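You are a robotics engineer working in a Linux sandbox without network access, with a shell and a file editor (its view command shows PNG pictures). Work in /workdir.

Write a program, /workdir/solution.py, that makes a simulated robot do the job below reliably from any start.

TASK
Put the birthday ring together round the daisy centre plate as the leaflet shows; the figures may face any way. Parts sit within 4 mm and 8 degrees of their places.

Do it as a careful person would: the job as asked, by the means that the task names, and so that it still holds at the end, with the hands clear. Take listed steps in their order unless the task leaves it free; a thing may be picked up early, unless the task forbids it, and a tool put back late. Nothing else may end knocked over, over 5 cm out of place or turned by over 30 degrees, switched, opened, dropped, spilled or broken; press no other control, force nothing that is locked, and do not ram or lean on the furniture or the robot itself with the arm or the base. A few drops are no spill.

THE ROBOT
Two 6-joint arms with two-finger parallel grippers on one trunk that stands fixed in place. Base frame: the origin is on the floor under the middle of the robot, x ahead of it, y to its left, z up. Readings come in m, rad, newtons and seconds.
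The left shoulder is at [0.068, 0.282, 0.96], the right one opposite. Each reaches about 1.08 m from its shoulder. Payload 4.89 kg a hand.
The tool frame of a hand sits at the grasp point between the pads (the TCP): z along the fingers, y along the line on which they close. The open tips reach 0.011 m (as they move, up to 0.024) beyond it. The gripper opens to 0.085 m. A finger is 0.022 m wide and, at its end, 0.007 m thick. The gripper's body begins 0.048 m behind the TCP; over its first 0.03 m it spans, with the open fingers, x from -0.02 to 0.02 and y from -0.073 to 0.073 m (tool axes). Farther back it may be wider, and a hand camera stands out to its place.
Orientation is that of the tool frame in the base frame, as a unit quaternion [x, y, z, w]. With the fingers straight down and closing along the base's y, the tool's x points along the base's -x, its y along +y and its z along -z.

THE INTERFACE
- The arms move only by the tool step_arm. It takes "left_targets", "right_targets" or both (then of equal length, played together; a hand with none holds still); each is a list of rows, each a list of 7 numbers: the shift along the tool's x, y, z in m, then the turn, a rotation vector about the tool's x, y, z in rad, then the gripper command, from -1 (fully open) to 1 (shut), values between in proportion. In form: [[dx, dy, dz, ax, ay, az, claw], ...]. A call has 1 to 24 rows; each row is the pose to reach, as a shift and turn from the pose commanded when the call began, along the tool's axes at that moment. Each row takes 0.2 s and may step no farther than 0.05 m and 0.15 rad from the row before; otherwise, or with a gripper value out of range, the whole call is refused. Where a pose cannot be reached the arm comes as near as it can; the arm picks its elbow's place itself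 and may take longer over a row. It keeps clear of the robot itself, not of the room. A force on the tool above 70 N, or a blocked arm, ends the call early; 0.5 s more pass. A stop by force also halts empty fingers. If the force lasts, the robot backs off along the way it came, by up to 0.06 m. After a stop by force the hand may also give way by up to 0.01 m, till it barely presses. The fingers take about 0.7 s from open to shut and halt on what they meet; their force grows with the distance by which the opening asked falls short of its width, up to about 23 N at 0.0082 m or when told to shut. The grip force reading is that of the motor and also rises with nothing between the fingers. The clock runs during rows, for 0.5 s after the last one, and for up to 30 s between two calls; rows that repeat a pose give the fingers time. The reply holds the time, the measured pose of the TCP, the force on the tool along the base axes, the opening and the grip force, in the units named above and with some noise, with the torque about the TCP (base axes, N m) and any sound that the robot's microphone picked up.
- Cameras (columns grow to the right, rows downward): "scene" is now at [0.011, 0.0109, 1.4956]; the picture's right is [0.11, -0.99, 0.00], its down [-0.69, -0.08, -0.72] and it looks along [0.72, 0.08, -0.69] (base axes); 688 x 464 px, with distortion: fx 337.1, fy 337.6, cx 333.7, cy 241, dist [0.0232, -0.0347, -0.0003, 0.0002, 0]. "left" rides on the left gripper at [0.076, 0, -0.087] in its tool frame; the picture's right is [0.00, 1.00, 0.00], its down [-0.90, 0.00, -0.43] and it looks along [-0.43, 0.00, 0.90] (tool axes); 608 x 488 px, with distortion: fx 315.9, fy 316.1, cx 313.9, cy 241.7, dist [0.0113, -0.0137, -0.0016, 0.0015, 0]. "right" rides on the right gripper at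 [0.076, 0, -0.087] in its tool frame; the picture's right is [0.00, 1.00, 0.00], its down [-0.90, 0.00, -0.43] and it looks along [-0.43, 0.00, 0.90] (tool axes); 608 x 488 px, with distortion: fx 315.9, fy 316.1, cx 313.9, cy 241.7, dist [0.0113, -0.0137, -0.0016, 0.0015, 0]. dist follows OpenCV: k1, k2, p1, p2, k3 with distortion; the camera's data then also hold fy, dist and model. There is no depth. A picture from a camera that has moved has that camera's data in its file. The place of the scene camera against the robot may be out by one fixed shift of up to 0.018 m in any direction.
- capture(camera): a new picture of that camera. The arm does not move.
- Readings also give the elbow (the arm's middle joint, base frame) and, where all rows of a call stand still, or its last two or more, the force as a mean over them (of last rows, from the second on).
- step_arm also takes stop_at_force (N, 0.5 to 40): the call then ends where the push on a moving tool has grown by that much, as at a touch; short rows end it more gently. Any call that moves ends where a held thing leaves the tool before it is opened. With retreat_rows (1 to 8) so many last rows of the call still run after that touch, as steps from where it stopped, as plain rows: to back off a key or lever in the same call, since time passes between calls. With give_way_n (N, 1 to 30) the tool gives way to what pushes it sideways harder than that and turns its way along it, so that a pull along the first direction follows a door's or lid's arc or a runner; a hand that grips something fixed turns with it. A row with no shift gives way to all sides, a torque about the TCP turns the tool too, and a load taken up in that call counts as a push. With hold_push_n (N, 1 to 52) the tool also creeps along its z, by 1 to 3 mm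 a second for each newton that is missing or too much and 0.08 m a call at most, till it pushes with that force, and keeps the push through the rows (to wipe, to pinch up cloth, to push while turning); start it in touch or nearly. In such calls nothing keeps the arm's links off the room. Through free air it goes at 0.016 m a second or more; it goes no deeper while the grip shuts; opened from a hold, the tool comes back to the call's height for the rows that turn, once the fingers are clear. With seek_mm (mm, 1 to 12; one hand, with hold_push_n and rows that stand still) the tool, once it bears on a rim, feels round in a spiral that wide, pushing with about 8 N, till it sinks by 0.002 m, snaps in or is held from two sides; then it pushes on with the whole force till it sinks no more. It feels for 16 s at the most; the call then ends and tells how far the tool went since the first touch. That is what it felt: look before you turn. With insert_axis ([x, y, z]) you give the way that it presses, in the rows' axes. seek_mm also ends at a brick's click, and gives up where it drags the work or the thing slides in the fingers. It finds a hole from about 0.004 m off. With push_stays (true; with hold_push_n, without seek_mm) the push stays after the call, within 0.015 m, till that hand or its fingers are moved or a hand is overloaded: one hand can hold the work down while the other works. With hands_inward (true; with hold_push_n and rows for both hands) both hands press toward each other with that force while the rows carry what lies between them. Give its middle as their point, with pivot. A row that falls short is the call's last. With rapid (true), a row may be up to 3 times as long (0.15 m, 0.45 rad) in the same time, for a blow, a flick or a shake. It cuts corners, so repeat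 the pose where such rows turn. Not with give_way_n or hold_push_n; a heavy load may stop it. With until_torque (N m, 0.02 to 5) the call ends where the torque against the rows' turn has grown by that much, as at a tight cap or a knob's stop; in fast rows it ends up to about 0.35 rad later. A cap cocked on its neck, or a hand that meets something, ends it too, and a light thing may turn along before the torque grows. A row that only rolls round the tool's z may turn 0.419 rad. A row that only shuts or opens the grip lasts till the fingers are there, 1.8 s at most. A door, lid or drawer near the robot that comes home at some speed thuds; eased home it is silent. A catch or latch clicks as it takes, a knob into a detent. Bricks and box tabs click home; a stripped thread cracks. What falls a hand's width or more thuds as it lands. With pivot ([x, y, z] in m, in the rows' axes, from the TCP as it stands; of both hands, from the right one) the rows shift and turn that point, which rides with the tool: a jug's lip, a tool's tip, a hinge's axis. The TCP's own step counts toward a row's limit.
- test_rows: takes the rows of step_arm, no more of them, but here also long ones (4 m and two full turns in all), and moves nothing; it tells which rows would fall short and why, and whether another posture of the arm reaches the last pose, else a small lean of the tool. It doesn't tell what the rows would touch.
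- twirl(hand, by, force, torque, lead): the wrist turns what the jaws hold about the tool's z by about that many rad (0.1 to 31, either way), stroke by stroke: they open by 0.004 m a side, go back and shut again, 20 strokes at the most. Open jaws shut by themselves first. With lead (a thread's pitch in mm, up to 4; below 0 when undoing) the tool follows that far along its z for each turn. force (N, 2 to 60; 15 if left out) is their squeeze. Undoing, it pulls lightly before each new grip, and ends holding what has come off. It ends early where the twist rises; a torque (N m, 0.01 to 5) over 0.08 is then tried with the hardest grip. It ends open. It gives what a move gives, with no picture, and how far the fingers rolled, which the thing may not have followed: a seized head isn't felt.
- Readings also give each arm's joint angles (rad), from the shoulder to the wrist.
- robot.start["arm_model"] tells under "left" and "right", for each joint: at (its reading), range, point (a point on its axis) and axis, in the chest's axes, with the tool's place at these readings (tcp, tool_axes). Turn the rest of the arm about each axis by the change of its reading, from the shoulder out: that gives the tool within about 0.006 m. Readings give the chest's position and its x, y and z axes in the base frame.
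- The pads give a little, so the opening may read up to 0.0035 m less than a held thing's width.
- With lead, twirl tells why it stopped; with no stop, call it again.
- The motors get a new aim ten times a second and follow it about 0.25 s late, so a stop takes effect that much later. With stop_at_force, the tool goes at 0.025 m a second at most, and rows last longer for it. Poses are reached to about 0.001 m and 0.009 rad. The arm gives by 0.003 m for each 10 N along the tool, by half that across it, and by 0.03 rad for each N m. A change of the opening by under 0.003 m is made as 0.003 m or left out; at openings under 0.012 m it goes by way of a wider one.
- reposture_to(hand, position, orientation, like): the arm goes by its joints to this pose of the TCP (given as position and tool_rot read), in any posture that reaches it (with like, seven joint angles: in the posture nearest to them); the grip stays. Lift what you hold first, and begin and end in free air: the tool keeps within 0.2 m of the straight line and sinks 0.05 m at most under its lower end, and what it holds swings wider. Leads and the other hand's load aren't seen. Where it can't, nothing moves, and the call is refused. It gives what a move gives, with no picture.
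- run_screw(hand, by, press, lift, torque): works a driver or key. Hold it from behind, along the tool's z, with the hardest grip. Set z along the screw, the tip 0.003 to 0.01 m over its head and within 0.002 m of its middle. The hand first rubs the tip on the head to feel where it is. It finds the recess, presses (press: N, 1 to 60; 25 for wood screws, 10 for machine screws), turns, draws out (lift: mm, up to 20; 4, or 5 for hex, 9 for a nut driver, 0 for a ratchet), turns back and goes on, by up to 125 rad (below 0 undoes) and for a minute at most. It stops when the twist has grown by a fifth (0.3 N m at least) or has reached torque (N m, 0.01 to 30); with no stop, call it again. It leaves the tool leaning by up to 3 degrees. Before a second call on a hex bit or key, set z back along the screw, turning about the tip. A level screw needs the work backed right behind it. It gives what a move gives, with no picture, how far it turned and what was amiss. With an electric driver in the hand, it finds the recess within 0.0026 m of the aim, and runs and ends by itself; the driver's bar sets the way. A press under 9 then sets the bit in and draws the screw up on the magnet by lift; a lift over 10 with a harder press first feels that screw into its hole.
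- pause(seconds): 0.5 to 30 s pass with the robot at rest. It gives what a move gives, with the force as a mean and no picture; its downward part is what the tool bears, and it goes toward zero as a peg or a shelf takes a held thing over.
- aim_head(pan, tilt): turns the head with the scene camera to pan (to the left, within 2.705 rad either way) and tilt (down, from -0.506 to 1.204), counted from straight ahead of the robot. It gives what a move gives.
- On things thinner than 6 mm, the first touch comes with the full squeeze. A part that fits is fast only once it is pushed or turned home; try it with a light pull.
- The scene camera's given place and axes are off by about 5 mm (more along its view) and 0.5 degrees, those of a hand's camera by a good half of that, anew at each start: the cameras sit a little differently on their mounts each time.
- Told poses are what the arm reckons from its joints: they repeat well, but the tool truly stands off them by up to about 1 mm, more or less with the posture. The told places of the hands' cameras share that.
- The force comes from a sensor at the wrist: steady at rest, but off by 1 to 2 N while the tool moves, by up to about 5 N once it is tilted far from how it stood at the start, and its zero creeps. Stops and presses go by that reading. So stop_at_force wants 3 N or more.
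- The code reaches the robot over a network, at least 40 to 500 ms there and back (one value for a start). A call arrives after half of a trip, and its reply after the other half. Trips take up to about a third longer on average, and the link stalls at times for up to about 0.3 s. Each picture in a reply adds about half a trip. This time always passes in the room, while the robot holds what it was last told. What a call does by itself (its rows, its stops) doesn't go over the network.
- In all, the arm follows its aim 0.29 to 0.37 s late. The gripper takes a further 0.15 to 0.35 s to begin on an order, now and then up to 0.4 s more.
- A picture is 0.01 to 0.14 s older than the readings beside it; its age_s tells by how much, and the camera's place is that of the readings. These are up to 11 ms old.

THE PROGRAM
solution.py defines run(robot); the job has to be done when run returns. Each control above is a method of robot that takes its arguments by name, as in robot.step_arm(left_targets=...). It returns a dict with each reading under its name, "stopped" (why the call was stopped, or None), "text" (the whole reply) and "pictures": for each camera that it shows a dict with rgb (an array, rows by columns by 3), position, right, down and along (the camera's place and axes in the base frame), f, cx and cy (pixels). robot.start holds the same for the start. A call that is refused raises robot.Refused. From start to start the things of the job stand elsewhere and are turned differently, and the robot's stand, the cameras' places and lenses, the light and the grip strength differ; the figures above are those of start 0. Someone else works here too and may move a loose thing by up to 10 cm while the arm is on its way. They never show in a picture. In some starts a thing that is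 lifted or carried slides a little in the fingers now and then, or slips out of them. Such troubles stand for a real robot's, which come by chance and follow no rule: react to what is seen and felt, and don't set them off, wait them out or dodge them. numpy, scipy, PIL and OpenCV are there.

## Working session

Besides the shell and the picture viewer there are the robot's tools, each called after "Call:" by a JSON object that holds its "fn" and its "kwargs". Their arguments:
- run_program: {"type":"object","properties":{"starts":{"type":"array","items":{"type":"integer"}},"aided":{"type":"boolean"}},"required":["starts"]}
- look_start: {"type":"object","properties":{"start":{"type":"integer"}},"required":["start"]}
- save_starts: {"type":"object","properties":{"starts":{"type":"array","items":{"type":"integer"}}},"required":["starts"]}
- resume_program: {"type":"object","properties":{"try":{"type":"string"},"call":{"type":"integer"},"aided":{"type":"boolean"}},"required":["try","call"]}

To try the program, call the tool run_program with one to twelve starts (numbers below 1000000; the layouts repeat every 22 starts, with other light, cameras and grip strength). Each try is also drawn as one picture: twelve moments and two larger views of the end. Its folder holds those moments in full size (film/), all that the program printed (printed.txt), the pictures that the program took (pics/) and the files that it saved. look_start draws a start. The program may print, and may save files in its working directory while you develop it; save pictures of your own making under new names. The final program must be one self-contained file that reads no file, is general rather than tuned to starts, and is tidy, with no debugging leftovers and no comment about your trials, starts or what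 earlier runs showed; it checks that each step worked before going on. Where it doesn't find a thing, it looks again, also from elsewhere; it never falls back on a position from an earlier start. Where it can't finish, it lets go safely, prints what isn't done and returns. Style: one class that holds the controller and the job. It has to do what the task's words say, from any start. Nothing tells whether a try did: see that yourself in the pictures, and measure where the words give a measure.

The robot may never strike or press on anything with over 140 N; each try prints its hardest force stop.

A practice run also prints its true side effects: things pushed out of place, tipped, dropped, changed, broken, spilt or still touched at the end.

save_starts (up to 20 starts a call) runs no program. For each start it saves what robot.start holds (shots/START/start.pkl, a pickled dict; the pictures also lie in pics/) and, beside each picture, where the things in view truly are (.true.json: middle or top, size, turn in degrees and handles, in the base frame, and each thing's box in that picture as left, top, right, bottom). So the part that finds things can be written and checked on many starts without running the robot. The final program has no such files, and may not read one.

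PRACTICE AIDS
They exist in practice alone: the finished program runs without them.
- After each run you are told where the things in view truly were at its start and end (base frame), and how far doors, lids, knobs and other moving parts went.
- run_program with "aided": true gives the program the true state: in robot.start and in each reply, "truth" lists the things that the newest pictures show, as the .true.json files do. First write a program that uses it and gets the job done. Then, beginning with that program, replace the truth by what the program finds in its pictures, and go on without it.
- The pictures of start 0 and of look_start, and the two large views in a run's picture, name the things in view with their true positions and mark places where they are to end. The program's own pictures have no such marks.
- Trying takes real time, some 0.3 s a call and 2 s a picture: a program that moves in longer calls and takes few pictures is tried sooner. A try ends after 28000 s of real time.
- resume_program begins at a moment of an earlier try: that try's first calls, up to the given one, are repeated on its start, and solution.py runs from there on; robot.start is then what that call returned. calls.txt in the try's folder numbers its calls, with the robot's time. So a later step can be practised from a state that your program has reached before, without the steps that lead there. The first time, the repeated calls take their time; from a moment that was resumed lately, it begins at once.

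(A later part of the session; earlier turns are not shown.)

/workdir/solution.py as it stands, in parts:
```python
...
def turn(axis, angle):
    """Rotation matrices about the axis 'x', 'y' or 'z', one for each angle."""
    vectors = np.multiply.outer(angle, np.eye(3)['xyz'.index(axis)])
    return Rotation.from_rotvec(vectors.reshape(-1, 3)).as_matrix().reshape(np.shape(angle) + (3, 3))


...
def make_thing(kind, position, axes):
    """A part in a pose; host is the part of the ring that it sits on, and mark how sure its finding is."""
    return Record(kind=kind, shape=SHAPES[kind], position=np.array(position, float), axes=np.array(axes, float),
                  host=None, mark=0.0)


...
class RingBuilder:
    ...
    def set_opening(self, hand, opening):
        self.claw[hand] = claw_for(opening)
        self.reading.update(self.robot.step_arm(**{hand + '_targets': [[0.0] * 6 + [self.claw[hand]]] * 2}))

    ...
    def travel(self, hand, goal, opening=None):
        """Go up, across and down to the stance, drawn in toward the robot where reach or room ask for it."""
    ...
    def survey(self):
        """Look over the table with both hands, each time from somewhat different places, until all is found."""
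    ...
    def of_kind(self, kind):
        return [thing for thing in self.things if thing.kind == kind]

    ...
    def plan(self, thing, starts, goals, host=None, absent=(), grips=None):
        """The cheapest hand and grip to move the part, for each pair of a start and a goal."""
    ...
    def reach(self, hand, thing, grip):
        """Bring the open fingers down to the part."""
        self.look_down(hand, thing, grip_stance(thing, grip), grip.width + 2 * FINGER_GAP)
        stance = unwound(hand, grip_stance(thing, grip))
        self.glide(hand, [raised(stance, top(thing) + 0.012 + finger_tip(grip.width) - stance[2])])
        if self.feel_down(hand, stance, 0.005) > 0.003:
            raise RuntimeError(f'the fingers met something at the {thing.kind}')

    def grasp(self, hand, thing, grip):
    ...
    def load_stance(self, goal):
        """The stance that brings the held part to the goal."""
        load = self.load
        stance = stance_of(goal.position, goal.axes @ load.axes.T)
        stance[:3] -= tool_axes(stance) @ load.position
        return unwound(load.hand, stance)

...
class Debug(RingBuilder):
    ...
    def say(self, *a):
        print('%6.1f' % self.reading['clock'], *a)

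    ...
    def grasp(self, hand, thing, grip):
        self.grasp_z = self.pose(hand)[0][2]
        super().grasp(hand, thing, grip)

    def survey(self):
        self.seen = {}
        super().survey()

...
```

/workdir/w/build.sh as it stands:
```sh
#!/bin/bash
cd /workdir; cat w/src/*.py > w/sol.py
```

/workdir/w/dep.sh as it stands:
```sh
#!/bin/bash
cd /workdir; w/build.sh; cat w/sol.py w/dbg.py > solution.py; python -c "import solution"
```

Call:
{"fn": "run_program", "kwargs": {"starts": [22,25,26,30,31,40], "aided": true}}

```text
start 22: the program ran to its end; ended at 717 s after 398 calls; force stops 0; side effects: none; picture: runs/021_start22/film.png
truly, at the start (base frame, m): daisy centre plate middle [0.881, 0.132, 0.75], turned -176.0 degrees; green ring piece middle [0.85, 0.345, 0.75], turned 0.0 degrees; brass candle holder middle [0.624, -0.163, 0.752], turned 109.0 degrees; cream candle middle [0.808, -0.073, 0.779], turned -85.0 degrees; heart figure middle [0.729, -0.014, 0.764], turned 161.0 degrees; yellow ring piece middle [0.656, 0.367, 0.75], turned 1.0 degrees; brass candle holder middle [0.662, 0.187, 0.752], turned -7.0 degrees; cream candle middle [0.813, -0.126, 0.779], turned -85.0 degrees; daisy figure middle [0.883, -0.117, 0.767], turned -20.0 degrees; orange ring piece middle [0.977, 0.347, 0.75], turned -5.0 degrees; brass candle holder middle [0.757, 0.04, 0.752], turned -52.0 degrees; cream candle middle [0.818, -0.179, 0.779], turned -85.0 degrees; ladybird figure middle [0.916, -0.173, 0.77], turned 109.0 degrees; blue ring piece middle [0.759, 0.354, 0.75], turned 0.0 degrees; brass candle holder middle [0.924, -0.274, 0.752], turned 61.0 degrees; cream candle middle [0.822, -0.232, 0.779], turned -85.0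 degrees
truly, at the end (base frame, m): daisy centre plate middle [0.881, 0.132, 0.75], turned -176.0 degrees; green ring piece middle [0.801, 0.126, 0.75], turned -176.0 degrees; brass candle holder middle [0.91, 0.217, 0.759], turned 160.0 degrees; cream candle middle [0.966, 0.104, 0.787], turned -73.0 degrees; heart figure middle [0.801, 0.092, 0.771], turned 165.0 degrees; yellow ring piece middle [0.886, 0.052, 0.75], turned -86.0 degrees; brass candle holder middle [0.852, 0.047, 0.759], turned -5.0 degrees; cream candle middle [0.796, 0.161, 0.787], turned -68.0 degrees; daisy figure middle [0.921, 0.051, 0.774], turned 30.0 degrees; orange ring piece middle [0.961, 0.138, 0.75], turned 4.0 degrees; cream candle middle [0.91, 0.217, 0.787], turned -59.0 degrees; ladybird figure middle [0.961, 0.173, 0.777], turned -180.0 degrees; blue ring piece middle [0.876, 0.212, 0.75], turned 94.0 degrees; brass candle holder middle [0.796, 0.161, 0.759], turned 85.0 degrees; cream candle middle [0.852, 0.047, 0.787], turned -77.0 degrees; fir figure middle [0.842, 0.213, 0.778], turned 126.0 degrees
  0. ] tilt 0
 571.2   feel 0.5 [-0.2 -0.2]  [-0.5  0.3 -0.5]
 574.3   #79 confirm holder True 0.94/64 moved [ 0.4 -0.1 -0. ] err [ 1.2 -0.5  2.6  0. ] tilt 0
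 574.3   #79 confirm candle True 0.99/82 moved [-1.1  0.1 -0.1] err [-0.6 -0.3  2.6  0. ] tilt 0
 574.3 MOVE candle left to holder cost 0.8 [ 812.  -125.9] [796.4 159.8] [-30.9  15. ] [-15.  15.]
 578.0   #80 confirm candle True 0.96/90 moved [ 1.  -0.6  0.1] err [-0.  -0.5  0.6  0. ] tilt 0
 582.4   feel -0.2 [0.4 0. ]  [ 0.2  0.7 -0.2]
 590.3   #81 load 0.6363636363636364 moved [-0.   0.2 -0. ] [-0.  0.  0.] err [-0.1 -0.9  0.3  0. ] tilt 0 open 12.0
 590.3   #81 confirm holder True 0.85/92 moved [0.2 0.3 0. ] err [ 0.6 -0.8  2.8  0. ] tilt 0
 595.9   feel 0.0 [-0.2 -0.3]  [0.1 0.8 1.2]
 598.9   #82 confirm holder True 0.95/63 moved [-0.2  0.1 -0. ] err [ 0.4 -0.7  2.8  0. ] tilt 0
 598.9   #82 confirm candle True 0.91/82 moved [-1.9  0.6 -0. ] err [-1.3 -0.4  2.8  0. ] tilt 0
 598.9 MOVE candle left to holder cost 1.7 [ 816.8 -178.6] [910.6 216.7] [-25.8  22. ] [ 0. 22.]
 602.3   #83 confirm candle True 0.94/89 moved [ 1.7 -0.9  0.1] err [ 0.5 -0.5  0.6  0. ] tilt 0
 606.7   feel 0.6 [ 0.1 -0.1]  [-0.5  0.7 -0.2]
 615.4   #84 load 0.6935483870967742 moved [ 0.1 -0.4  0.1] [ 0. -0. -0.] err [ 1.4 -0.4  0.7  0. ] tilt 1 open 12.0
 615.4   #84 confirm holder True 0.83/89 moved [-0.2  0.2 -0. ] err [ 0.4 -0.   3.3 -0. ] tilt 0
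 620.8   feel 0.6 [ 0.2 -0.7]  [ 0.   0.7 -0.8]
 623.6   #85 confirm holder True 0.88/72 moved [-0.4 -0.2 -0. ] err [-0.1 -0.2  3.3 -0. ] tilt 0
 623.6   #85 confirm candle True 0.99/80 moved [-2.9  0.5 -0. ] err [-2.  -0.5  3.3  0. ] tilt 0
 623.6 MOVE candle right to holder cost 0.8 [ 821.4 -231.6] [851.7  46.1] [ 6.8 15. ] [15. 15.]
 630.8   #86 confirm candle True 0.94/90 moved [-1.1 -0.  -0. ] err [-1.7  0.4  0.7  0. ] tilt 0
 635.2   feel 0.1 [ 0.1 -0.1]  [0.3 0.8 0.8]
 643.3   #87 load 0.631578947368421 moved [-0.2 -0.3 -0.1] [-0.  -0.1  0. ] err [-1.3 -0.6  1.4  0. ] tilt 1 open 12.0
 643.3   #87 confirm holder True 0.95/92 moved [-1.7  0.4  0. ] err [-2.  -0.5  2.7 -0. ] tilt 0
 649.0   feel 0.3 [-0.1  0.3]  [0.1 0.7 2. ]
 652.1   #88 confirm holder True 0.94/62 moved [-0.2  0.   0. ] err [-2.1 -0.4  2.7 -0. ] tilt 0
 652.1   #88 confirm candle True 0.95/80 moved [-1.3 -0.6 -0.1] err [-3.6 -1.1  2.6  0. ] tilt 0
 707.8 stock z 0.7418 unseen [] ra90 pl92 ye*93 or*87 bl*88 gr*88 ho*81 ho*89 ho*90 ho*93 fi*73 he*79 la*74 da*77 ca*83 ca*86 ca*88 ca*80
The ring is complete.

start 25: the program ran to its end; ended at 709 s after 359 calls; force stops 0; side effects: none; picture: runs/021_start25/film.png
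truly, at the start (base frame, m): daisy centre plate middle [0.75, 0.1, 0.75], turned -12.0 degrees; green ring piece middle [0.857, 0.314, 0.75], turned -4.0 degrees; brass candle holder middle [0.95, 0.056, 0.752], turned 122.0 degrees; cream candle middle [0.831, -0.053, 0.779], turned -83.0 degrees; heart figure middle [0.954, -0.29, 0.764], turned 22.0 degrees; yellow ring piece middle [0.665, 0.36, 0.75], turned 7.0 degrees; brass candle holder middle [0.63, -0.172, 0.752], turned -46.0 degrees; cream candle middle [0.837, -0.106, 0.779], turned -83.0 degrees; daisy figure middle [0.752, -0.306, 0.767], turned 163.0 degrees; orange ring piece middle [0.979, 0.27, 0.75], turned -164.0 degrees; brass candle holder middle [0.625, -0.107, 0.752], turned 64.0 degrees; cream candle middle [0.844, -0.158, 0.779], turned -83.0 degrees; ladybird figure middle [0.902, 0.137, 0.77], turned -167.0 degrees; blue ring piece middle [0.764, 0.345, 0.75], turned 0.0 degrees; brass candle holder middle [1.041, -0.236, 0.752], turned -56.0 degrees; cream candle middle [0.85, -0.211, 0.779], turned -83.0 degrees
truly, at the end (base frame, m): daisy centre plate middle [0.752, 0.099, 0.75], turned -12.0 degrees; green ring piece middle [0.769, 0.178, 0.75], turned 78.0 degrees; brass candle holder middle [0.7, 0.025, 0.759], turned 123.0 degrees; cream candle middle [0.804, 0.173, 0.787], turned -74.0 degrees; heart figure middle [0.736, 0.187, 0.771], turned 29.0 degrees; yellow ring piece middle [0.672, 0.117, 0.75], turned 168.0 degrees; brass candle holder middle [0.804, 0.173, 0.759], turned -39.0 degrees; cream candle middle [0.677, 0.15, 0.787], turned -64.0 degrees; daisy figure middle [0.662, 0.083, 0.774], turned -150.0 degrees; orange ring piece middle [0.734, 0.021,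 0.75], turned -102.0 degrees; brass candle holder middle [0.677, 0.15, 0.759], turned 94.0 degrees; cream candle middle [0.7, 0.025, 0.787], turned -63.0 degrees; ladybird figure middle [0.767, 0.011, 0.777], turned 165.0 degrees; blue ring piece middle [0.831, 0.082, 0.75], turned -11.0 degrees; brass candle holder middle [0.827, 0.048, 0.759], turned -53.0 degrees; cream candle middle [0.827, 0.048, 0.787], turned -59.0 degrees
-0.5  0. ] tilt 0
 551.9   feel 2.1 [-0.2 -0.5] stop [-0.3 -0.5  0.6]
 555.2   #71 confirm holder True 0.94/63 moved [ 1.1 -0.9  0.1] err [ 0.8 -0.5 -0.4  0. ] tilt 0
 555.2   #71 confirm candle True 0.95/81 moved [ 0.3 -0.4  0. ] err [-0.1 -0.4 -0.4  0. ] tilt 0
 555.2 MOVE candle right to holder cost 0.2 [ 849.6 -210.9] [827.   47.7] [5.9 8. ] [30.  8.]
 563.5   #72 confirm candle True 0.98/89 moved [-1.   0.4  0. ] err [-1.4  0.5 -0.7  0. ] tilt 0
 568.6   feel 0.4 [0.6 0.3]  [-0.5  0.4  0.2]
 577.0   #73 load 0.6481481481481481 moved [-0.2  0.2 -0.8] [0.  0.1 0. ] err [-0.9  0.4  0.   0. ] tilt 1 open 12.1
 577.0   #73 confirm holder True 0.96/92 moved [-1.   1.   0.1] err [ 0.   0.7 -0.1  0. ] tilt 0
 582.9   feel 2.3 [ 0.2 -0.1] stop [-0.5  0.   1.1]
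 586.2   #74 confirm holder True 0.95/64 moved [0.9 0.4 0.1] err [-0.1  1.1 -0.1  0. ] tilt 0
 586.2   #74 confirm candle True 1.00/79 moved [0.5 0.5 0.1] err [-0.5  1.  -0.1  0. ] tilt 0
 586.2 MOVE candle right to holder cost 0.0 [ 843.5 -157.9] [701.6  24.8] [10.8  0. ] [30.  0.]
 589.4   #75 confirm candle True 0.94/90 moved [-0.   0.1  0.1] err [-0.5  0.1 -0.6  0. ] tilt 0
 594.5   feel 0.0 [0.4 0.2]  [0.3 0.5 1.1]
 602.9   #76 load 0.8157894736842105 moved [-0.3  0.  -0.3] [ 0.  -0.1  0. ] err [0.  0.2 0.  0. ] tilt 0 open 12.1
 602.9   #76 confirm holder True 0.86/86 moved [-2.1  0.9  0.1] err [-0.5  0.7  0.1 -0. ] tilt 0
 609.0   feel 1.9 [0.3 0.3]  [-0.6  0.   4.4]
 612.7   #77 confirm holder True 0.94/64 moved [ 0.6  0.2 -0. ] err [ 0.   0.9  0.1 -0. ] tilt 0
 612.7   #77 confirm candle True 0.93/80 moved [-0.4 -0.2  0. ] err [-0.7  0.6  0.1  0. ] tilt 0
 612.7 MOVE candle right to holder cost 0.0 [ 837.3 -105.3] [675.7 150.8] [10.7  0. ] [30.  0.]
 615.5   #78 confirm candle True 1.00/89 moved [-0.5  0.1  0.1] err [-0.2  0.8 -0.1  0. ] tilt 0
 620.5   feel -0.5 [0.2 0.2]  [0.2 0.8 0.7]
 629.5   #79 load 0.8378378378378378 moved [-0.2 -0.1 -0.1] [ 0.  -0.1  0. ] err [-1.   0.5 -0.   0. ] tilt 0 open 12.1
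 629.5   #79 confirm holder True 0.96/80 moved [ 0.1 -0.1  0.1] err [-0.1  0.7 -0.1 -0. ] tilt 0
 635.5   feel 2.1 [ 0.3 -0.2]  [-0.3 -0.1  4.3]
 639.0   #80 confirm holder True 0.91/64 moved [ 0.1 -0.   0.1] err [-1.   0.7 -0.  -0. ] tilt 0
 639.0   #80 confirm candle True 0.95/80 moved [-0.1  0.1 -0. ] err [-0.9  0.5 -0.1  0. ] tilt 0
 699.2 stock z 0.7402 unseen [] ra91 pl93 ye*91 or*90 bl*81 gr*79 ho*83 ho*85 ho*90 ho*91 fi*71 he*84 la*72 da*79 ca*90 ca*83 ca*87 ca*79
The ring is complete.

start 26: the program ran to its end; ended at 750 s after 401 calls; force stops 0; side effects: none; picture: runs/021_start26/film.png
truly, at the start (base frame, m): daisy centre plate middle [0.858, 0.109, 0.75], turned 120.0 degrees; green ring piece middle [0.85, 0.345, 0.75], turned 0.0 degrees; brass candle holder middle [1.013, -0.072, 0.752], turned -95.0 degrees; cream candle middle [0.796, -0.064, 0.779], turned -96.0 degrees; heart figure middle [0.66, 0.036, 0.764], turned 105.0 degrees; yellow ring piece middle [0.655, 0.346, 0.75], turned -2.0 degrees; brass candle holder middle [0.873, -0.167, 0.752], turned 105.0 degrees; cream candle middle [0.79, -0.116, 0.779], turned -96.0 degrees; daisy figure middle [0.901, -0.113, 0.767], turned -82.0 degrees; orange ring piece middle [0.973, 0.334, 0.75], turned 10.0 degrees; brass candle holder middle [0.616, 0.129, 0.752], turned 147.0 degrees; cream candle middle [0.784, -0.169, 0.779], turned -96.0 degrees; ladybird figure middle [1.006, -0.186, 0.77], turned 77.0 degrees; blue ring piece middle [0.746, 0.365, 0.75], turned 3.0 degrees; brass candle holder middle [0.715, 0.069, 0.752], turned 165.0 degrees; cream candle middle [0.778, -0.222, 0.779], turned -96.0 degrees
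truly, at the end (base frame, m): daisy centre plate middle [0.859, 0.109, 0.75], turned 120.0 degrees; green ring piece middle [0.789, 0.068, 0.75], turned -150.0 degrees; brass candle holder middle [0.77, 0.097, 0.759], turned -82.0 degrees; cream candle middle [0.949, 0.121, 0.787], turned -92.0 degrees; heart figure middle [0.803, 0.037, 0.771], turned 165.0 degrees; yellow ring piece middle [0.899, 0.039, 0.75], turned -60.0 degrees; brass candle holder middle [0.848, 0.198, 0.759], turned 157.0 degrees; cream candle middle [0.871, 0.019, 0.787], turned -81.0 degrees; daisy figure middle [0.93, 0.054, 0.774], turned -150.0 degrees; orange ring piece middle [0.929, 0.15, 0.75], turned 30.0 degrees; brass candle holder middle [0.871, 0.019, 0.759], turned 143.0 degrees; cream candle middle [0.848, 0.198, 0.787], turned -73.0 degrees; ladybird figure middle [0.913, 0.181, 0.777], turned -180.0 degrees; blue ring piece middle [0.819, 0.178, 0.75], turned 120.0 degrees; brass candle holder middle [0.948, 0.121, 0.759], turned 168.0 degrees; cream candle middle [0.77, 0.097, 0.787], turned -76.0 degrees
. ] tilt 0
 598.8   feel -0.1 [-0.3 -0.1]  [-1.3 -0.1 -0.3]
 602.0   #79 confirm holder True 0.69/64 moved [-0.6  0.   0. ] err [ 0.  -0.9  1.  -0. ] tilt 0
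 602.0   #79 confirm candle True 1.00/80 moved [ 0.1  0.1 -0. ] err [-0.7 -0.8  0.9  0. ] tilt 0
 602.0 MOVE candle left to holder cost 0.2 [ 789.8 -117. ] [869.9  18.2] [-28.2   8. ] [-15.   8.]
 606.0   #80 confirm candle True 0.96/90 moved [-0.4 -0.2  0.1] err [-0.6 -1.1 -0.   0. ] tilt 0
 610.7   feel 0.3 [ 0.1 -0.3]  [-0.5  0.   0.3]
 618.1   #81 load 0.4444444444444444 moved [-0.   0.1 -0. ] [ 0. -0. -0.] err [-0.3 -1.1  0.5  0. ] tilt 0 open 11.9
 618.1   #81 confirm holder True 0.76/85 moved [0.8 0.2 0.1] err [-0.3 -0.6  0.2 -0. ] tilt 0
 623.9   feel 1.8 [-0.   0.3] stop [-0.8 -0.1  0.8]
 627.0   #82 confirm holder True 0.86/64 moved [-0.   0.2  0. ] err [-0.4 -0.4  0.2 -0. ] tilt 0
 627.0   #82 confirm candle True 0.96/82 moved [ 0.2 -0.1  0. ] err [-0.5 -0.5  0.2  0. ] tilt 0
 627.0 MOVE candle left to holder cost 0.8 [ 783.9 -169.7] [847.6 197.3] [-25.7  15. ] [-0. 15.]
 630.1   #83 confirm candle True 1.00/88 moved [-0.1 -0.4  0.1] err [-0.2 -1.2 -0.1  0. ] tilt 0
 634.8   feel 0.2 [0.3 0.3]  [-0.9 -0.5 -0.2]
 643.6   #84 load 0.6065573770491803 moved [0.8 0.1 2.9] [0. 0. 0.] err [ 0.5 -0.8 -3.4  0. ] tilt 1 open 11.9
 643.6   #84 confirm holder True 0.91/85 moved [ 1.1 -0.2  0.1] err [ 0.7 -0.9  0.3 -0. ] tilt 0
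 649.3   feel 0.9 [-0.2 -0.1]  [-1.  -0.7 -0.6]
 652.5   #85 confirm holder True 0.87/62 moved [ 0.1 -0.2  0.1] err [ 0.9 -1.1  0.4 -0. ] tilt 0
 652.5   #85 confirm candle True 0.93/82 moved [-0.6 -0.3  0.1] err [-0.1 -1.2  0.4  0. ] tilt 0
 652.5 MOVE candle right to holder cost 0.2 [ 777.9 -222.6] [770.2  97. ] [10.2  8. ] [30.  8.]
 659.6   #86 confirm candle True 0.99/88 moved [-0.8 -0.2 -0. ] err [-0.9 -0.8 -0.1  0. ] tilt 0
 664.5   feel -0.4 [ 1.  -0.1]  [-1.  -0.1  0.3]
 673.1   #87 load 0.5892857142857143 moved [-0.1 -0.1 -0.1] [-0.  0.  0.] err [-0.9 -0.7  0.   0. ] tilt 0 open 11.9
 673.1   #87 confirm holder True 0.93/90 moved [-0.5 -0.7  0. ] err [-0.3 -0.7  0.9  0. ] tilt 0
 679.0   feel 1.1 [ 0.4 -0.2]  [-1.3 -0.7  2.6]
 682.0   #88 confirm holder True 0.97/64 moved [0.1 0.4 0. ] err [-0.3 -0.3  0.9  0. ] tilt 0
 682.0   #88 confirm candle True 1.00/80 moved [-0.7  0.  -0. ] err [-1.1 -0.8  0.9  0. ] tilt 0
 740.5 stock z 0.7410 unseen [] ra92 pl92 ye*93 or*91 bl*90 gr*82 ho*81 ho*90 ho*90 ho*89 fi*69 he*84 la*78 da*77 ca*80 ca*86 ca*89 ca*83
The ring is complete.

start 30: the program ran to its end; ended at 823 s after 445 calls; force stops 0; side effects: none; picture: runs/021_start30/film.png
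truly, at the start (base frame, m): daisy centre plate middle [0.932, 0.182, 0.75], turned 178.0 degrees; green ring piece middle [0.86, 0.375, 0.75], turned -6.0 degrees; brass candle holder middle [0.716, -0.255, 0.752], turned 79.0 degrees; cream candle middle [0.879, 0.026, 0.779], turned -83.0 degrees; heart figure middle [0.738, 0.167, 0.764], turned -77.0 degrees; yellow ring piece middle [0.671, 0.284, 0.75], turned 4.0 degrees; brass candle holder middle [0.656, 0.089, 0.752], turned -109.0 degrees; cream candle middle [0.886, -0.027, 0.779], turned -83.0 degrees; daisy figure middle [0.771, -0.283, 0.767], turned -81.0 degrees; orange ring piece middle [1.003, 0.382, 0.75], turned 15.0 degrees; brass candle holder middle [0.694, -0.143, 0.752], turned 67.0 degrees; cream candle middle [0.893, -0.08, 0.779], turned -83.0 degrees; ladybird figure middle [0.683, -0.076, 0.77], turned -172.0 degrees; blue ring piece middle [0.764, 0.345, 0.75], turned 0.0 degrees; brass candle holder middle [0.912, -0.226, 0.752], turned 7.0 degrees; cream candle middle [0.899, -0.132, 0.779], turned -83.0 degrees
truly, at the end (base frame, m): daisy centre plate middle [0.892, 0.182, 0.75], turned 178.0 degrees; green ring piece middle [0.811, 0.185, 0.75], turned 178.0 degrees; brass candle holder middle [0.855, 0.101, 0.759], turned 95.0 degrees; cream candle middle [0.974, 0.145, 0.787], turned -76.0 degrees; heart figure middle [0.807, 0.15, 0.771], turned -15.0 degrees; yellow ring piece middle [0.89, 0.102, 0.75], turned -92.0 degrees; brass candle holder middle [0.974, 0.145, 0.759], turned -112.0 degrees; cream candle middle [0.809, 0.219, 0.787], turned -63.0 degrees; daisy figure middle [0.924, 0.098, 0.774], turned 30.0 degrees; orange ring piece middle [0.972, 0.18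, 0.75], turned -2.0 degrees; brass candle holder middle [0.809, 0.219, 0.759], turned 109.0 degrees; cream candle middle [0.929, 0.264, 0.787], turned -61.0 degrees; ladybird figure middle [0.975, 0.214, 0.777], turned 165.0 degrees; blue ring piece middle [0.895, 0.263, 0.75], turned 88.0 degrees; brass candle holder middle [0.929, 0.264, 0.759], turned 68.0 degrees; cream candle middle [0.856, 0.101, 0.787], turned -55.0 degrees
5 -0.2  0.8  0. ] tilt 0
 677.8   feel 2.3 [-0.4 -0.3]  [0.7 0.5 1.9]
 680.9   #94 confirm holder True 0.93/61 moved [ 0.5  0.1 -0. ] err [ 1.  -0.   0.8  0. ] tilt 0
 680.9   #94 confirm candle True 0.95/82 moved [-0.4  0.8  0. ] err [-0.2  0.2  0.8  0. ] tilt 0
 680.9 MOVE candle left to holder cost 0.8 [887.1 -26.4] [810.4 218.7] [-20.8  15. ] [ 0. 15.]
 684.3   #95 confirm candle True 0.96/91 moved [-0.2  0.3  0.1] err [-0.1 -0.1  0.4  0. ] tilt 0
 688.8   feel 0.3 [0.1 0.8]  [ 0.9  0.8 -1.2]
 696.9   #96 load 0.7758620689655172 moved [-0.4 -0.2 -0.3] [ 0.  -0.1  0. ] err [ 0.3 -0.5  0.6  0. ] tilt 0 open 12.1
 696.9   #96 confirm holder True 0.90/93 moved [-0.4  0.1  0. ] err [-0.  -0.2  1.5 -0. ] tilt 0
 702.4   feel 1.5 [-0.2 -0.1]  [ 1.  -0.1  1.2]
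 705.5   #97 confirm holder True 0.89/64 moved [0.3 0.1 0. ] err [ 1.3 -0.   1.5 -0. ] tilt 0
 705.5   #97 confirm candle True 0.96/81 moved [-1.3  0.4  0. ] err [-0.6  0.1  1.5  0. ] tilt 0
 705.5 MOVE candle left to holder cost 1.8 [894.4 -78.9] [930.1 263.5] [-22.8  22. ] [ 0. 22.]
 708.8   #98 confirm candle True 0.97/91 moved [ 0.3 -0.   0.1] err [ 0.6  0.  -0.6  0. ] tilt 0
 713.3   feel -0.9 [0.6 0.1]  [ 1.   0.7 -1.4]
 722.0   #99 load 0.65 moved [-0.4 -0.4 -0.4] [ 0.  -0.1 -0. ] err [ 0.4 -0.5  0.3  0. ] tilt 1 open 12.1
 722.0   #99 confirm holder True 0.91/91 moved [-0.2  0.5  0.1] err [ 1.   0.   0.8 -0. ] tilt 0
 727.5   feel 1.1 [ 0.3 -0.5]  [0.7 0.1 1.4]
 730.6   #100 confirm holder True 0.85/71 moved [-0.1  0.2  0.1] err [ 0.9  0.2  0.9 -0. ] tilt 0
 730.6   #100 confirm candle True 0.95/81 moved [-1.6  0.5  0.1] err [-0.4 -0.1  0.9  0. ] tilt 0
 730.6 MOVE candle right to holder cost 1.3 [ 901.7 -131.6] [854.   99.8] [ 3. 15.] [30. 15.]
 738.4   #101 confirm candle True 1.00/89 moved [-2.2 -0.1  0. ] err [-1.5 -0.6 -0.6  0. ] tilt 0
 742.9   feel 0.4 [0.2 0.1]  [-0.8  0.6 -0.3]
 751.0   #102 load 0.5178571428571429 moved [-0.3 -0.7 -0.5] [ 0.  0. -0.] err [-1.5 -1.1 -0.5  0. ] tilt 0 open 12.1
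 751.0   #102 confirm holder True 0.92/93 moved [ 0.2 -0.3  0.1] err [ 0.2 -0.5 -0.7 -0. ] tilt 0
 757.1   feel 2.5 [-0.3 -0.2] stop [-0.2  0.1  1.3]
 760.2   #103 confirm holder True 0.92/63 moved [1.1 1.3 0. ] err [ 0.3 -0.2 -0.7 -0. ] tilt 0
 760.2   #103 confirm candle True 0.90/80 moved [ 1.3  1.1 -0. ] err [-1.  -0.6 -0.7  0. ] tilt 0
 812.6 stock z 0.7405 unseen [] ra83 pl89 ye*89 or*90 bl*81 gr*86 ho*87 ho*88 ho*92 ho*89 fi*76 he*84 la*65 da*75 ca*77 ca*87 ca*89 ca*89
The ring is complete.

start 31: the program ran to its end; ended at 858 s after 465 calls; force stops 0; side effects: none; picture: runs/021_start31/film.png
truly, at the start (base frame, m): daisy centre plate middle [0.708, 0.142, 0.75], turned 171.0 degrees; green ring piece middle [0.903, 0.196, 0.75], turned -137.0 degrees; brass candle holder middle [1.037, -0.149, 0.752], turned 106.0 degrees; cream candle middle [0.857, -0.066, 0.779], turned -90.0 degrees; heart figure middle [0.795, -0.303, 0.764], turned -120.0 degrees; yellow ring piece middle [0.69, 0.425, 0.75], turned -67.0 degrees; brass candle holder middle [0.7, -0.008, 0.752], turned -37.0 degrees; cream candle middle [0.857, -0.119, 0.779], turned -90.0 degrees; daisy figure middle [0.807, 0.018, 0.767], turned -159.0 degrees; orange ring piece middle [0.962, 0.391, 0.75], turned 4.0 degrees; brass candle holder middle [0.88, 0.066, 0.752], turned -109.0 degrees; cream candle middle [0.857, -0.172, 0.779], turned -90.0 degrees; ladybird figure middle [0.918, -0.032, 0.77], turned 100.0 degrees; blue ring piece middle [0.842, 0.398, 0.75], turned -3.0 degrees; brass candle holder middle [0.652, -0.112, 0.752], turned -8.0 degrees; cream candle middle [0.857, -0.225, 0.779], turned -90.0 degrees
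truly, at the end (base frame, m): daisy centre plate middle [0.709, 0.142, 0.75], turned 171.0 degrees; green ring piece middle [0.629, 0.155, 0.75], turned 171.0 degrees; brass candle holder middle [0.661, 0.065, 0.759], turned 112.0 degrees; cream candle middle [0.757, 0.218, 0.787], turned -69.0 degrees; heart figure middle [0.621, 0.121, 0.771], turned -150.0 degrees; yellow ring piece middle [0.696, 0.061, 0.75], turned -100.0 degrees; brass candle holder middle [0.632, 0.19, 0.759], turned -55.0 degrees; cream candle middle [0.661, 0.065, 0.787], turned -75.0 degrees; daisy figure middle [0.729, 0.053, 0.774], turned -150.0 degrees; orange ring piece middle [0.789, 0.13, 0.75], turned -8.0 degrees; brass candle holder middle [0.756, 0.218, 0.759], turned -82.0 degrees; cream candle middle [0.786, 0.096, 0.787], turned -68.0 degrees; ladybird figure middle [0.796, 0.164, 0.777], turned 166.0 degrees; blue ring piece middle [0.722, 0.221, 0.75], turned 81.0 degrees; brass candle holder middle [0.786, 0.096, 0.759], turned -21.0 degrees; cream candle middle [0.632, 0.19, 0.787], turned -44.0 degrees
 #108 confirm holder True 0.88/92 moved [-0.   1.6  0. ] err [0.2 0.1 0.4 0. ] tilt 0
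 714.7   feel 1.6 [ 0.5 -0.6]  [-0.9  0.4  3.2]
 717.7   #109 confirm holder True 0.93/68 moved [0.4 0.4 0. ] err [0.6 0.5 0.4 0. ] tilt 0
 717.7   #109 confirm candle True 0.97/79 moved [-1.3  0.4 -0. ] err [-1.6  0.2  0.4  0. ] tilt 0
 717.7 MOVE candle right to holder cost 0.2 [ 857.4 -172.3] [785.   94.9] [7.5 8. ] [30.  8.]
 725.4   #110 confirm candle True 0.99/89 moved [-1.7 -0.1  0.1] err [-1.2 -0.4 -1.   0. ] tilt 0
 730.0   feel -0.0 [-0.3 -0.5]  [ 0.2 -1.3  0.6]
 737.8   #111 load 0.49122807017543857 moved [ 0.3 -0.1  2.2] [-0.  -0.1  0. ] err [-1.3 -0.7 -3.7  0. ] tilt 0 open 11.9
 737.8   #111 confirm holder True 0.93/84 moved [-0.5 -0.2  0.1] err [-0.5 -0.3 -0.2  0. ] tilt 0
 743.4   feel 0.2 [0.7 0.2]  [-0.3  0.   0.4]
 746.2   #112 confirm holder True 0.88/64 moved [1.6 0.  0. ] err [ 0.1 -1.3 -0.1  0. ] tilt 0
 746.2   #112 confirm candle True 0.99/79 moved [ 0.6 -0.   0. ] err [-0.1 -1.2 -0.2  0. ] tilt 0
 746.2 MOVE candle right to holder cost 0.0 [ 857.5 -225.3] [632.1 189.1] [0.3 0. ] [45.  0.]
 749.6   #113 confirm candle True 0.96/90 moved [-2.4  0.1  0.1] err [-1.9 -0.2 -1.   0. ] tilt 0
 754.2   feel -0.3 [-0.6 -0.4]  [-0.3 -0.2 -0.1]
 763.3   #114 load 0.5641025641025641 moved [ 0.  -0.1  0.1] [-0.  0.  0.] err [-0.6 -1.1 -1.4  0. ] tilt 1 open 11.9
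 763.3   #114 confirm holder True 0.94/83 moved [ 0.1 -0.9  0.1] err [ 0.2  0.3 -0.1  0. ] tilt 0
 768.7   feel 0.6 [-0.3  0.5]  [-0.3 -0.1  1.6]
 771.7   #115 confirm holder True 0.90/62 moved [0.1 1.1 0.1] err [ 0.3 -0.6 -0.1  0. ] tilt 0
 771.7   #115 confirm candle True 0.97/80 moved [0.5 0.3 0.1] err [-0.  -0.6 -0.1  0. ] tilt 0
 771.7 MOVE candle right to holder cost 0.0 [ 857.1 -118.9] [661.2  64.9] [17.3  0. ] [30.  0.]
 775.0   #116 confirm candle True 0.99/90 moved [-0.4 -0.4  0.1] err [-0.3 -0.3 -0.8  0. ] tilt 0
 779.5   feel 0.1 [0.3 0.7]  [ 0.4 -0.1  0.7]
 787.4   #117 load 0.875 moved [-0.1 -0.5  0. ] [ 0. -0.  0.] err [-0.  -0.9 -0.7  0. ] tilt 0 open 11.9
 787.4   #117 confirm holder True 0.88/84 moved [-0.3 -0.8  0.2] err [-1.1 -1.   0.3 -0. ] tilt 0
 792.7   feel 0.7 [0.1 0. ]  [-0.3  0.2  1.4]
 795.7   #118 confirm holder False 0.45/56 moved [0. 0. 0.] err [-0.1 -1.   0.3 -0. ] tilt 0
Setback: the holder is not where it was
 848.7 stock z 0.7399 unseen [] ra86 pl93 ye*79 or*73 bl*90 gr*84 ho*66 ho*72 ho*90 ho*92 fi*75 he*87 la*75 da*70 ca*70 ca*74 ca*91 ca*88
The ring is complete.

start 40: the program ran to its end; ended at 724 s after 352 calls; force stops 0; side effects: none; picture: runs/021_start40/film.png
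truly, at the start (base frame, m): daisy centre plate middle [0.916, 0.112, 0.75], turned 84.0 degrees; green ring piece middle [0.85, 0.345, 0.75], turned 0.0 degrees; brass candle holder middle [0.645, 0.193, 0.752], turned -10.0 degrees; cream candle middle [0.883, -0.102, 0.779], turned -81.0 degrees; heart figure middle [0.793, 0.189, 0.764], turned -170.0 degrees; yellow ring piece middle [0.672, 0.35, 0.75], turned 3.0 degrees; brass candle holder middle [0.69, -0.14, 0.752], turned -73.0 degrees; cream candle middle [0.891, -0.154, 0.779], turned -81.0 degrees; daisy figure middle [0.721, -0.014, 0.767], turned -1.0 degrees; orange ring piece middle [0.976, 0.338, 0.75], turned -33.0 degrees; brass candle holder middle [0.716, 0.189, 0.752], turned -113.0 degrees; cream candle middle [0.9, -0.206, 0.779], turned -81.0 degrees; ladybird figure middle [0.633, 0.054, 0.77], turned 179.0 degrees; blue ring piece middle [0.764, 0.372, 0.75], turned 2.0 degrees; brass candle holder middle [0.659, -0.255, 0.752], turned -116.0 degrees; cream candle middle [0.908, -0.259, 0.779], turned -81.0 degrees
truly, at the end (base frame, m): daisy centre plate middle [0.894, 0.112, 0.75], turned 84.0 degrees; green ring piece middle [0.902, 0.193, 0.75], turned 84.0 degrees; cream candle middle [0.973, 0.07, 0.787], turned -61.0 degrees; heart figure middle [0.867, 0.198, 0.771], turned -180.0 degrees; yellow ring piece middle [0.814, 0.12, 0.75], turned 174.0 degrees; cream candle middle [0.936, 0.192, 0.787], turned -42.0 degrees; daisy figure middle [0.808, 0.086, 0.774], turned -15.0 degrees; orange ring piece middle [0.886, 0.032, 0.75], turned -95.0 degrees; brass candle holder middle [0.815, 0.155, 0.759], turned -100.0 degrees; cream candle middle [0.815, 0.155, 0.787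], turned -59.0 degrees; ladybird figure middle [0.92, 0.026, 0.777], turned 150.0 degrees; blue ring piece middle [0.974, 0.104, 0.75], turned -5.0 degrees; brass candle holder middle [0.851, 0.033, 0.759], turned -83.0 degrees; cream candle middle [0.851, 0.033, 0.787], turned -48.0 degrees; fir figure middle [0.98, 0.138, 0.778], turned -105.0 degrees; door lever middle [0.489, 0.602, 1.021], turned to -0.0 degrees (shut 0.0, open 40.0)
truly, parts that move: door lever turns from 0 (shut) to 40 (open) degrees: -0 at the start, -0 to -0 on the way, -0 at the end
 0.3 -0.8  0. ] tilt 0
 555.2   feel 0.9 [-0.1 -0.5]  [-0.3  0.5  3.1]
 558.8   #62 confirm holder True 0.91/64 moved [ 0.3 -0.2  0.1] err [ 1.   0.1 -0.7  0. ] tilt 0
 558.8   #62 confirm candle True 0.96/78 moved [-0.8  0.2 -0. ] err [ 0.2  0.1 -0.8  0. ] tilt 0
 558.8 MOVE candle left to holder cost 3.5 [ 891.2 -154.1] [935.6 192.3] [-37.2  29. ] [-0. 29.]
 562.9   #63 confirm candle True 0.88/96 moved [ 1.1 -0.6  0.1] err [ 1.3 -0.7 -1.5  0. ] tilt 0
 568.3   feel -0.4 [ 0.7 -1.2]  [0.3 0.7 0.2]
 577.8   #64 load 0.8064516129032258 moved [-0.7  0.2 -0.6] [-0.  -0.1 -0. ] err [ 1.2  0.3 -0.5  0. ] tilt 0 open 11.8
 577.8   #64 confirm holder True 0.80/86 moved [ 1.4 -0.5  0.1] err [ 1.  -0.2 -0.4  0. ] tilt 0
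 584.3   feel 1.5 [-0.1 -0.1]  [0.  0.5 3.4]
 587.9   #65 confirm holder True 0.89/72 moved [-0.9  0.2  0.1] err [ 0.1  0.  -0.3  0. ] tilt 0
 587.9   #65 confirm candle True 0.96/82 moved [-2.2  0.1  0.1] err [-1.2 -0.1 -0.3  0. ] tilt 0
 587.9 MOVE candle right to holder cost 1.3 [ 899.6 -206.4] [814.9 155.1] [ 7.6 15. ] [30. 15.]
 596.7   #66 confirm candle True 0.99/89 moved [-0.8 -0.4 -0. ] err [-1.2 -0.8 -1.9  0. ] tilt 0
 602.1   feel -0.0 [ 0.1 -0.4]  [ 0.3 -0.3 -0.2]
 611.6   #67 load 0.625 moved [-0.2 -0.3 -0.4] [ 0.  0. -0.] err [-0.6 -0.4 -1.3  0. ] tilt 0 open 11.8
 611.6   #67 confirm holder True 0.98/93 moved [-0.5 -0.8  0. ] err [-0.5 -0.7  0.1  0. ] tilt 0
 618.1   feel 0.6 [0.1 0.4]  [ 0.4 -0.2  0.9]
 621.8   #68 confirm holder True 0.95/64 moved [-0.3  0.2  0. ] err [-0.8 -0.5  0.1  0. ] tilt 0
 621.8   #68 confirm candle True 1.00/79 moved [-0.9 -0.5 -0.1] err [-1.5 -0.9 -0.   0. ] tilt 0
 621.8 MOVE candle right to holder cost 0.4 [ 907.6 -258.7] [851.8  31.7] [-3.  8.] [30.  8.]
 625.9   #69 confirm candle True 0.97/89 moved [-1.2 -0.4  0. ] err [-1.7 -0.1 -1.8  0. ] tilt 0
 631.4   feel -0.1 [ 0.4 -0.1]  [ 0.3 -0.1 -0.1]
 640.9   #70 load 0.5925925925925926 moved [-0.2 -0.5 -0.8] [0.  0.1 0. ] err [-0.5 -0.4 -0.6  0. ] tilt 0 open 11.5
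 640.9   #70 confirm holder True 0.92/93 moved [-1.1 -0.1  0.2] err [-0.4 -0.4 -0.3  0. ] tilt 0
 647.2   feel 1.4 [-0.1 -0.1]  [ 0.4 -0.4  2. ]
 650.8   #71 confirm holder True 0.90/68 moved [-0.2 -0.1  0. ] err [-0.6 -1.5 -0.3  0. ] tilt 0
 650.8   #71 confirm candle True 0.94/79 moved [-0.2 -0.3 -0.1] err [-0.6 -1.3 -0.4  0. ] tilt 0
 713.8 stock z 0.7394 unseen [] ra89 pl92 ye*88 or*91 bl*87 gr*85 ho*74 ho*83 ho*89 ho*94 fi*80 he*83 la*76 da*80 ca*83 ca*84 ca*85 ca*82
The ring is complete.
```

```bash
cd /workdir; cat > w/sum.sh <<'E'
#!/bin/bash
for d in /workdir/runs/$1_*; do echo "== $d"; grep -hE "Setback|SLIP|TRUE|close|False|stock|LEAN|Not |complete|study|Error" $d/printed.txt | cut -c1-${2:-170}; done
E
chmod +x w/sum.sh; w/sum.sh 021
```

```text
== /workdir/runs/021_start22
  51.7 stock z 0.7418 unseen [] ra94 pl92 ye92 or95 bl94 gr93 ho86 ho85 ho85 ho76 fi77 he85 la79 da76 ca94 ca86 ca86 ca84
 382.0   #50 confirm heart False 0.42/111 moved [0. 0. 0.] err [-15.2   5.3   1.2   5. ] tilt 0
 383.7   #51 confirm heart False 0.36/92 moved [0. 0. 0.] err [-15.2   5.3   1.2   5. ] tilt 0
Setback: the heart is not where it was
 432.5 stock z 0.7418 unseen [] ra90 pl94 ye*88 or*94 bl*88 gr*84 ho*85 ho*85 ho*89 ho*82 fi81 he84 la80 da*80 ca86 ca84 ca83 ca78
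 707.8 stock z 0.7418 unseen [] ra90 pl92 ye*93 or*87 bl*88 gr*88 ho*81 ho*89 ho*90 ho*93 fi*73 he*79 la*74 da*77 ca*83 ca*86 ca*88 ca*80
The ring is complete.
== /workdir/runs/021_start25
  55.7 stock z 0.7402 unseen [] ra94 pl90 ye92 or97 bl95 gr93 ho87 ho85 ho84 ho82 fi76 he91 la81 da83 ca94 ca91 ca91 ca82
 179.1   #26 confirm blue False 0.06/156 moved [0. 0. 0.] err [ 86.  -48.5  -0.   -0.1] tilt 0
 181.2   #27 confirm blue False 0.04/161 moved [0. 0. 0.] err [ 86.  -48.5  -0.   -0.1] tilt 0
Setback: the blue is not where it was
 235.7 stock z 0.7402 unseen [] ra87 pl91 ye*92 or*89 bl91 gr*83 ho85 ho85 ho82 ho81 fi76 he90 la80 da82 ca94 ca90 ca87 ca86
 699.2 stock z 0.7402 unseen [] ra91 pl93 ye*91 or*90 bl*81 gr*79 ho*83 ho*85 ho*90 ho*91 fi*71 he*84 la*72 da*79 ca*90 ca*83 ca*87 ca*79
The ring is complete.
== /workdir/runs/021_start26
  54.4 stock z 0.7410 unseen [] ra93 pl86 ye92 or96 bl89 gr91 ho87 ho86 ho83 ho80 fi82 he80 la78 da76 ca96 ca91 ca89 ca86
 199.9   #30 confirm orange False 0.07/199 moved [0. 0. 0.] err [-14.7 -77.3   1.    2.2] tilt 0
 201.7   #31 confirm orange False 0.06/204 moved [0. 0. 0.] err [-17.7 -96.3   1.    3.2] tilt 0
Setback: the orange is not where it was
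 252.9 stock z 0.7410 unseen [] ra94 pl88 ye*91 or94 bl*92 gr*88 ho86 ho83 ho81 ho81 fi78 he83 la77 da75 ca92 ca85 ca84 ca83
 740.5 stock z 0.7410 unseen [] ra92 pl92 ye*93 or*91 bl*90 gr*82 ho*81 ho*90 ho*90 ho*89 fi*69 he*84 la*78 da*77 ca*80 ca*86 ca*89 ca*83
The ring is complete.
== /workdir/runs/021_start30
  53.3 stock z 0.7405 unseen [] ra90 pl89 ye94 or95 bl95 gr93 ho87 ho85 ho85 ho82 fi75 he85 la73 da71 ca90 ca86 ca84 ca83
 221.8 stock z 0.7405 unseen [] ra82 pl90 ye*71 or94 bl94 gr*85 ho84 ho81 ho81 ho79 fi73 he83 la74 da76 ca92 ca87 ca85 ca84
 359.7   SLIP holder from [ 741.4 -142.9  749.7] tcp rise 9.0 None
Setback: the holder slipped out of the fingers
Setback: the left hand did not arrive: stopped in row 1 (left hand): the held thing left the tool; the commanded pose is now the measured one
 413.8 stock z 0.7405 unseen [] ra85 pl92 ye*80 or*86 bl*89 gr*82 ho*87 ho85 ho83 ho81 fi77 he83 la72 da69 ca85 ca79 ca78 ca77
 812.6 stock z 0.7405 unseen [] ra83 pl89 ye*89 or*90 bl*81 gr*86 ho*87 ho*88 ho*92 ho*89 fi*76 he*84 la*65 da*75 ca*77 ca*87 ca*89 ca*89
The ring is complete.
== /workdir/runs/021_start31
  86.2   #16 close ladybird 3 0.74 -> 0.74 [919.1 -31.7 768.9] [152.2   0.4 -90. ] err [ 1.1  0.3 -0.9  1.2] tilt 0
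  86.2 stock z 0.7399 unseen [] ra83 pl92 ye96 or96 bl95 gr93 ho85 ho85 ho80 ho74 fi78 he88 da70 ca82 ca80 ca77 ca75 la73
 132.8   SLIP yellow from [672.6 338.7 833.7] tcp rise 93.3 stopped in row 5 (left hand): the held thing left the tool; the commanded pose is now the measured one
Setback: the yellow slipped out of the fingers
 180.3 stock z 0.7399 unseen [] ra80 pl90 ye96 or95 bl94 gr94 ho86 ho85 ho81 ho78 fi76 he88 la75 da75 ca81 ca79 ca76 ca68
 291.9   SLIP blue from [852.3 398.3 833.2] tcp rise 93.1 stopped in row 5 (left hand): the held thing left the tool; the commanded pose is now the measured one
Setback: the blue slipped out of the fingers
 345.1 stock z 0.7399 unseen [] ra84 pl93 ye*87 or*84 bl94 gr*87 ho85 ho82 ho75 ho72 fi78 he88 la74 da72 ca80 ca79 ca72 ca71
 389.9   #67 confirm holder False 0.22/97 moved [0. 0. 0.] err [11.4 76.  -0.3  0. ] tilt 0
 391.5   #68 confirm holder False 0.24/92 moved [0. 0. 0.] err [12.4 78.  -0.3  0. ] tilt 0
Setback: the holder is not where it was
 441.7 stock z 0.7399 unseen [] ra87 pl94 ye*76 or*93 bl*89 gr*83 ho84 ho83 ho74 ho74 fi78 he85 la78 da70 ca80 ca78 ca76 ca71
 606.5   #97 confirm daisy False 0.66/107 moved [0. 0. 0.] err [ 0.1  0.3  0.2 -0.2] tilt 0
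 795.7   #118 confirm holder False 0.45/56 moved [0. 0. 0.] err [-0.1 -1.   0.3 -0. ] tilt 0
Setback: the holder is not where it was
 848.7 stock z 0.7399 unseen [] ra86 pl93 ye*79 or*73 bl*90 gr*84 ho*66 ho*72 ho*90 ho*92 fi*75 he*87 la*75 da*70 ca*70 ca*74 ca*91 ca*88
The ring is complete.
== /workdir/runs/021_start40
  60.8 stock z 0.7394 unseen [] ra91 pl90 ye91 or92 bl93 gr91 ho90 ho89 ho89 ho87 fi74 he88 la74 da74 ca89 ca85 ca81 ca76
 713.8 stock z 0.7394 unseen [] ra89 pl92 ye*88 or*91 bl*87 gr*85 ho*74 ho*83 ho*89 ho*94 fi*80 he*83 la*76 da*80 ca*83 ca*84 ca*85 ca*82
The ring is complete.
```

```bash
cd /workdir/w; cat > x_tilt.py <<'E'

class Tilt(Debug):
    def next_step(self):
        return [k for k in super().next_step() if k in ('yellow', 'green')]

    def run(self):
        self.survey()
        t, = self.of_kind('yellow')
        m = self.plan(t, [t], [t])[0][0]
        self.handled = t
        self.reach(m.hand, t, m.grip)
        self.grasp(m.hand, t, m.grip)
        which = int(self.of_kind('plate')[0].position[0] * 1000) % 3
        other, = self.of_kind(('blue', 'plate', 'blue')[which])
        place = other.position + [(-0.035, 0.0, 0.026), (-0.085, 0.01, 0.026), (-0.02, -0.05, 0.026)][which]
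        self.travel(m.hand, self.load_stance(make_thing(t.kind, place, t.axes @ turn('z', 0.3 * which))))
        self.load = None
        self.set_opening(m.hand, 0.08)
        self.say('dropped', which)
        super().run()

MOST_LOOKS = 80
def run(robot):
    try:
        Tilt(robot).run()
    except SystemExit:
        print('stopped for study')
E
./dep.sh; cat x_tilt.py >> ../solution.py; cat >> ../solution.py <<'E'

_print = print
def print(*a):
    with open('log.txt', 'a') as f:
        _print(*a, file=f)
E
```

```text
(no output)
```

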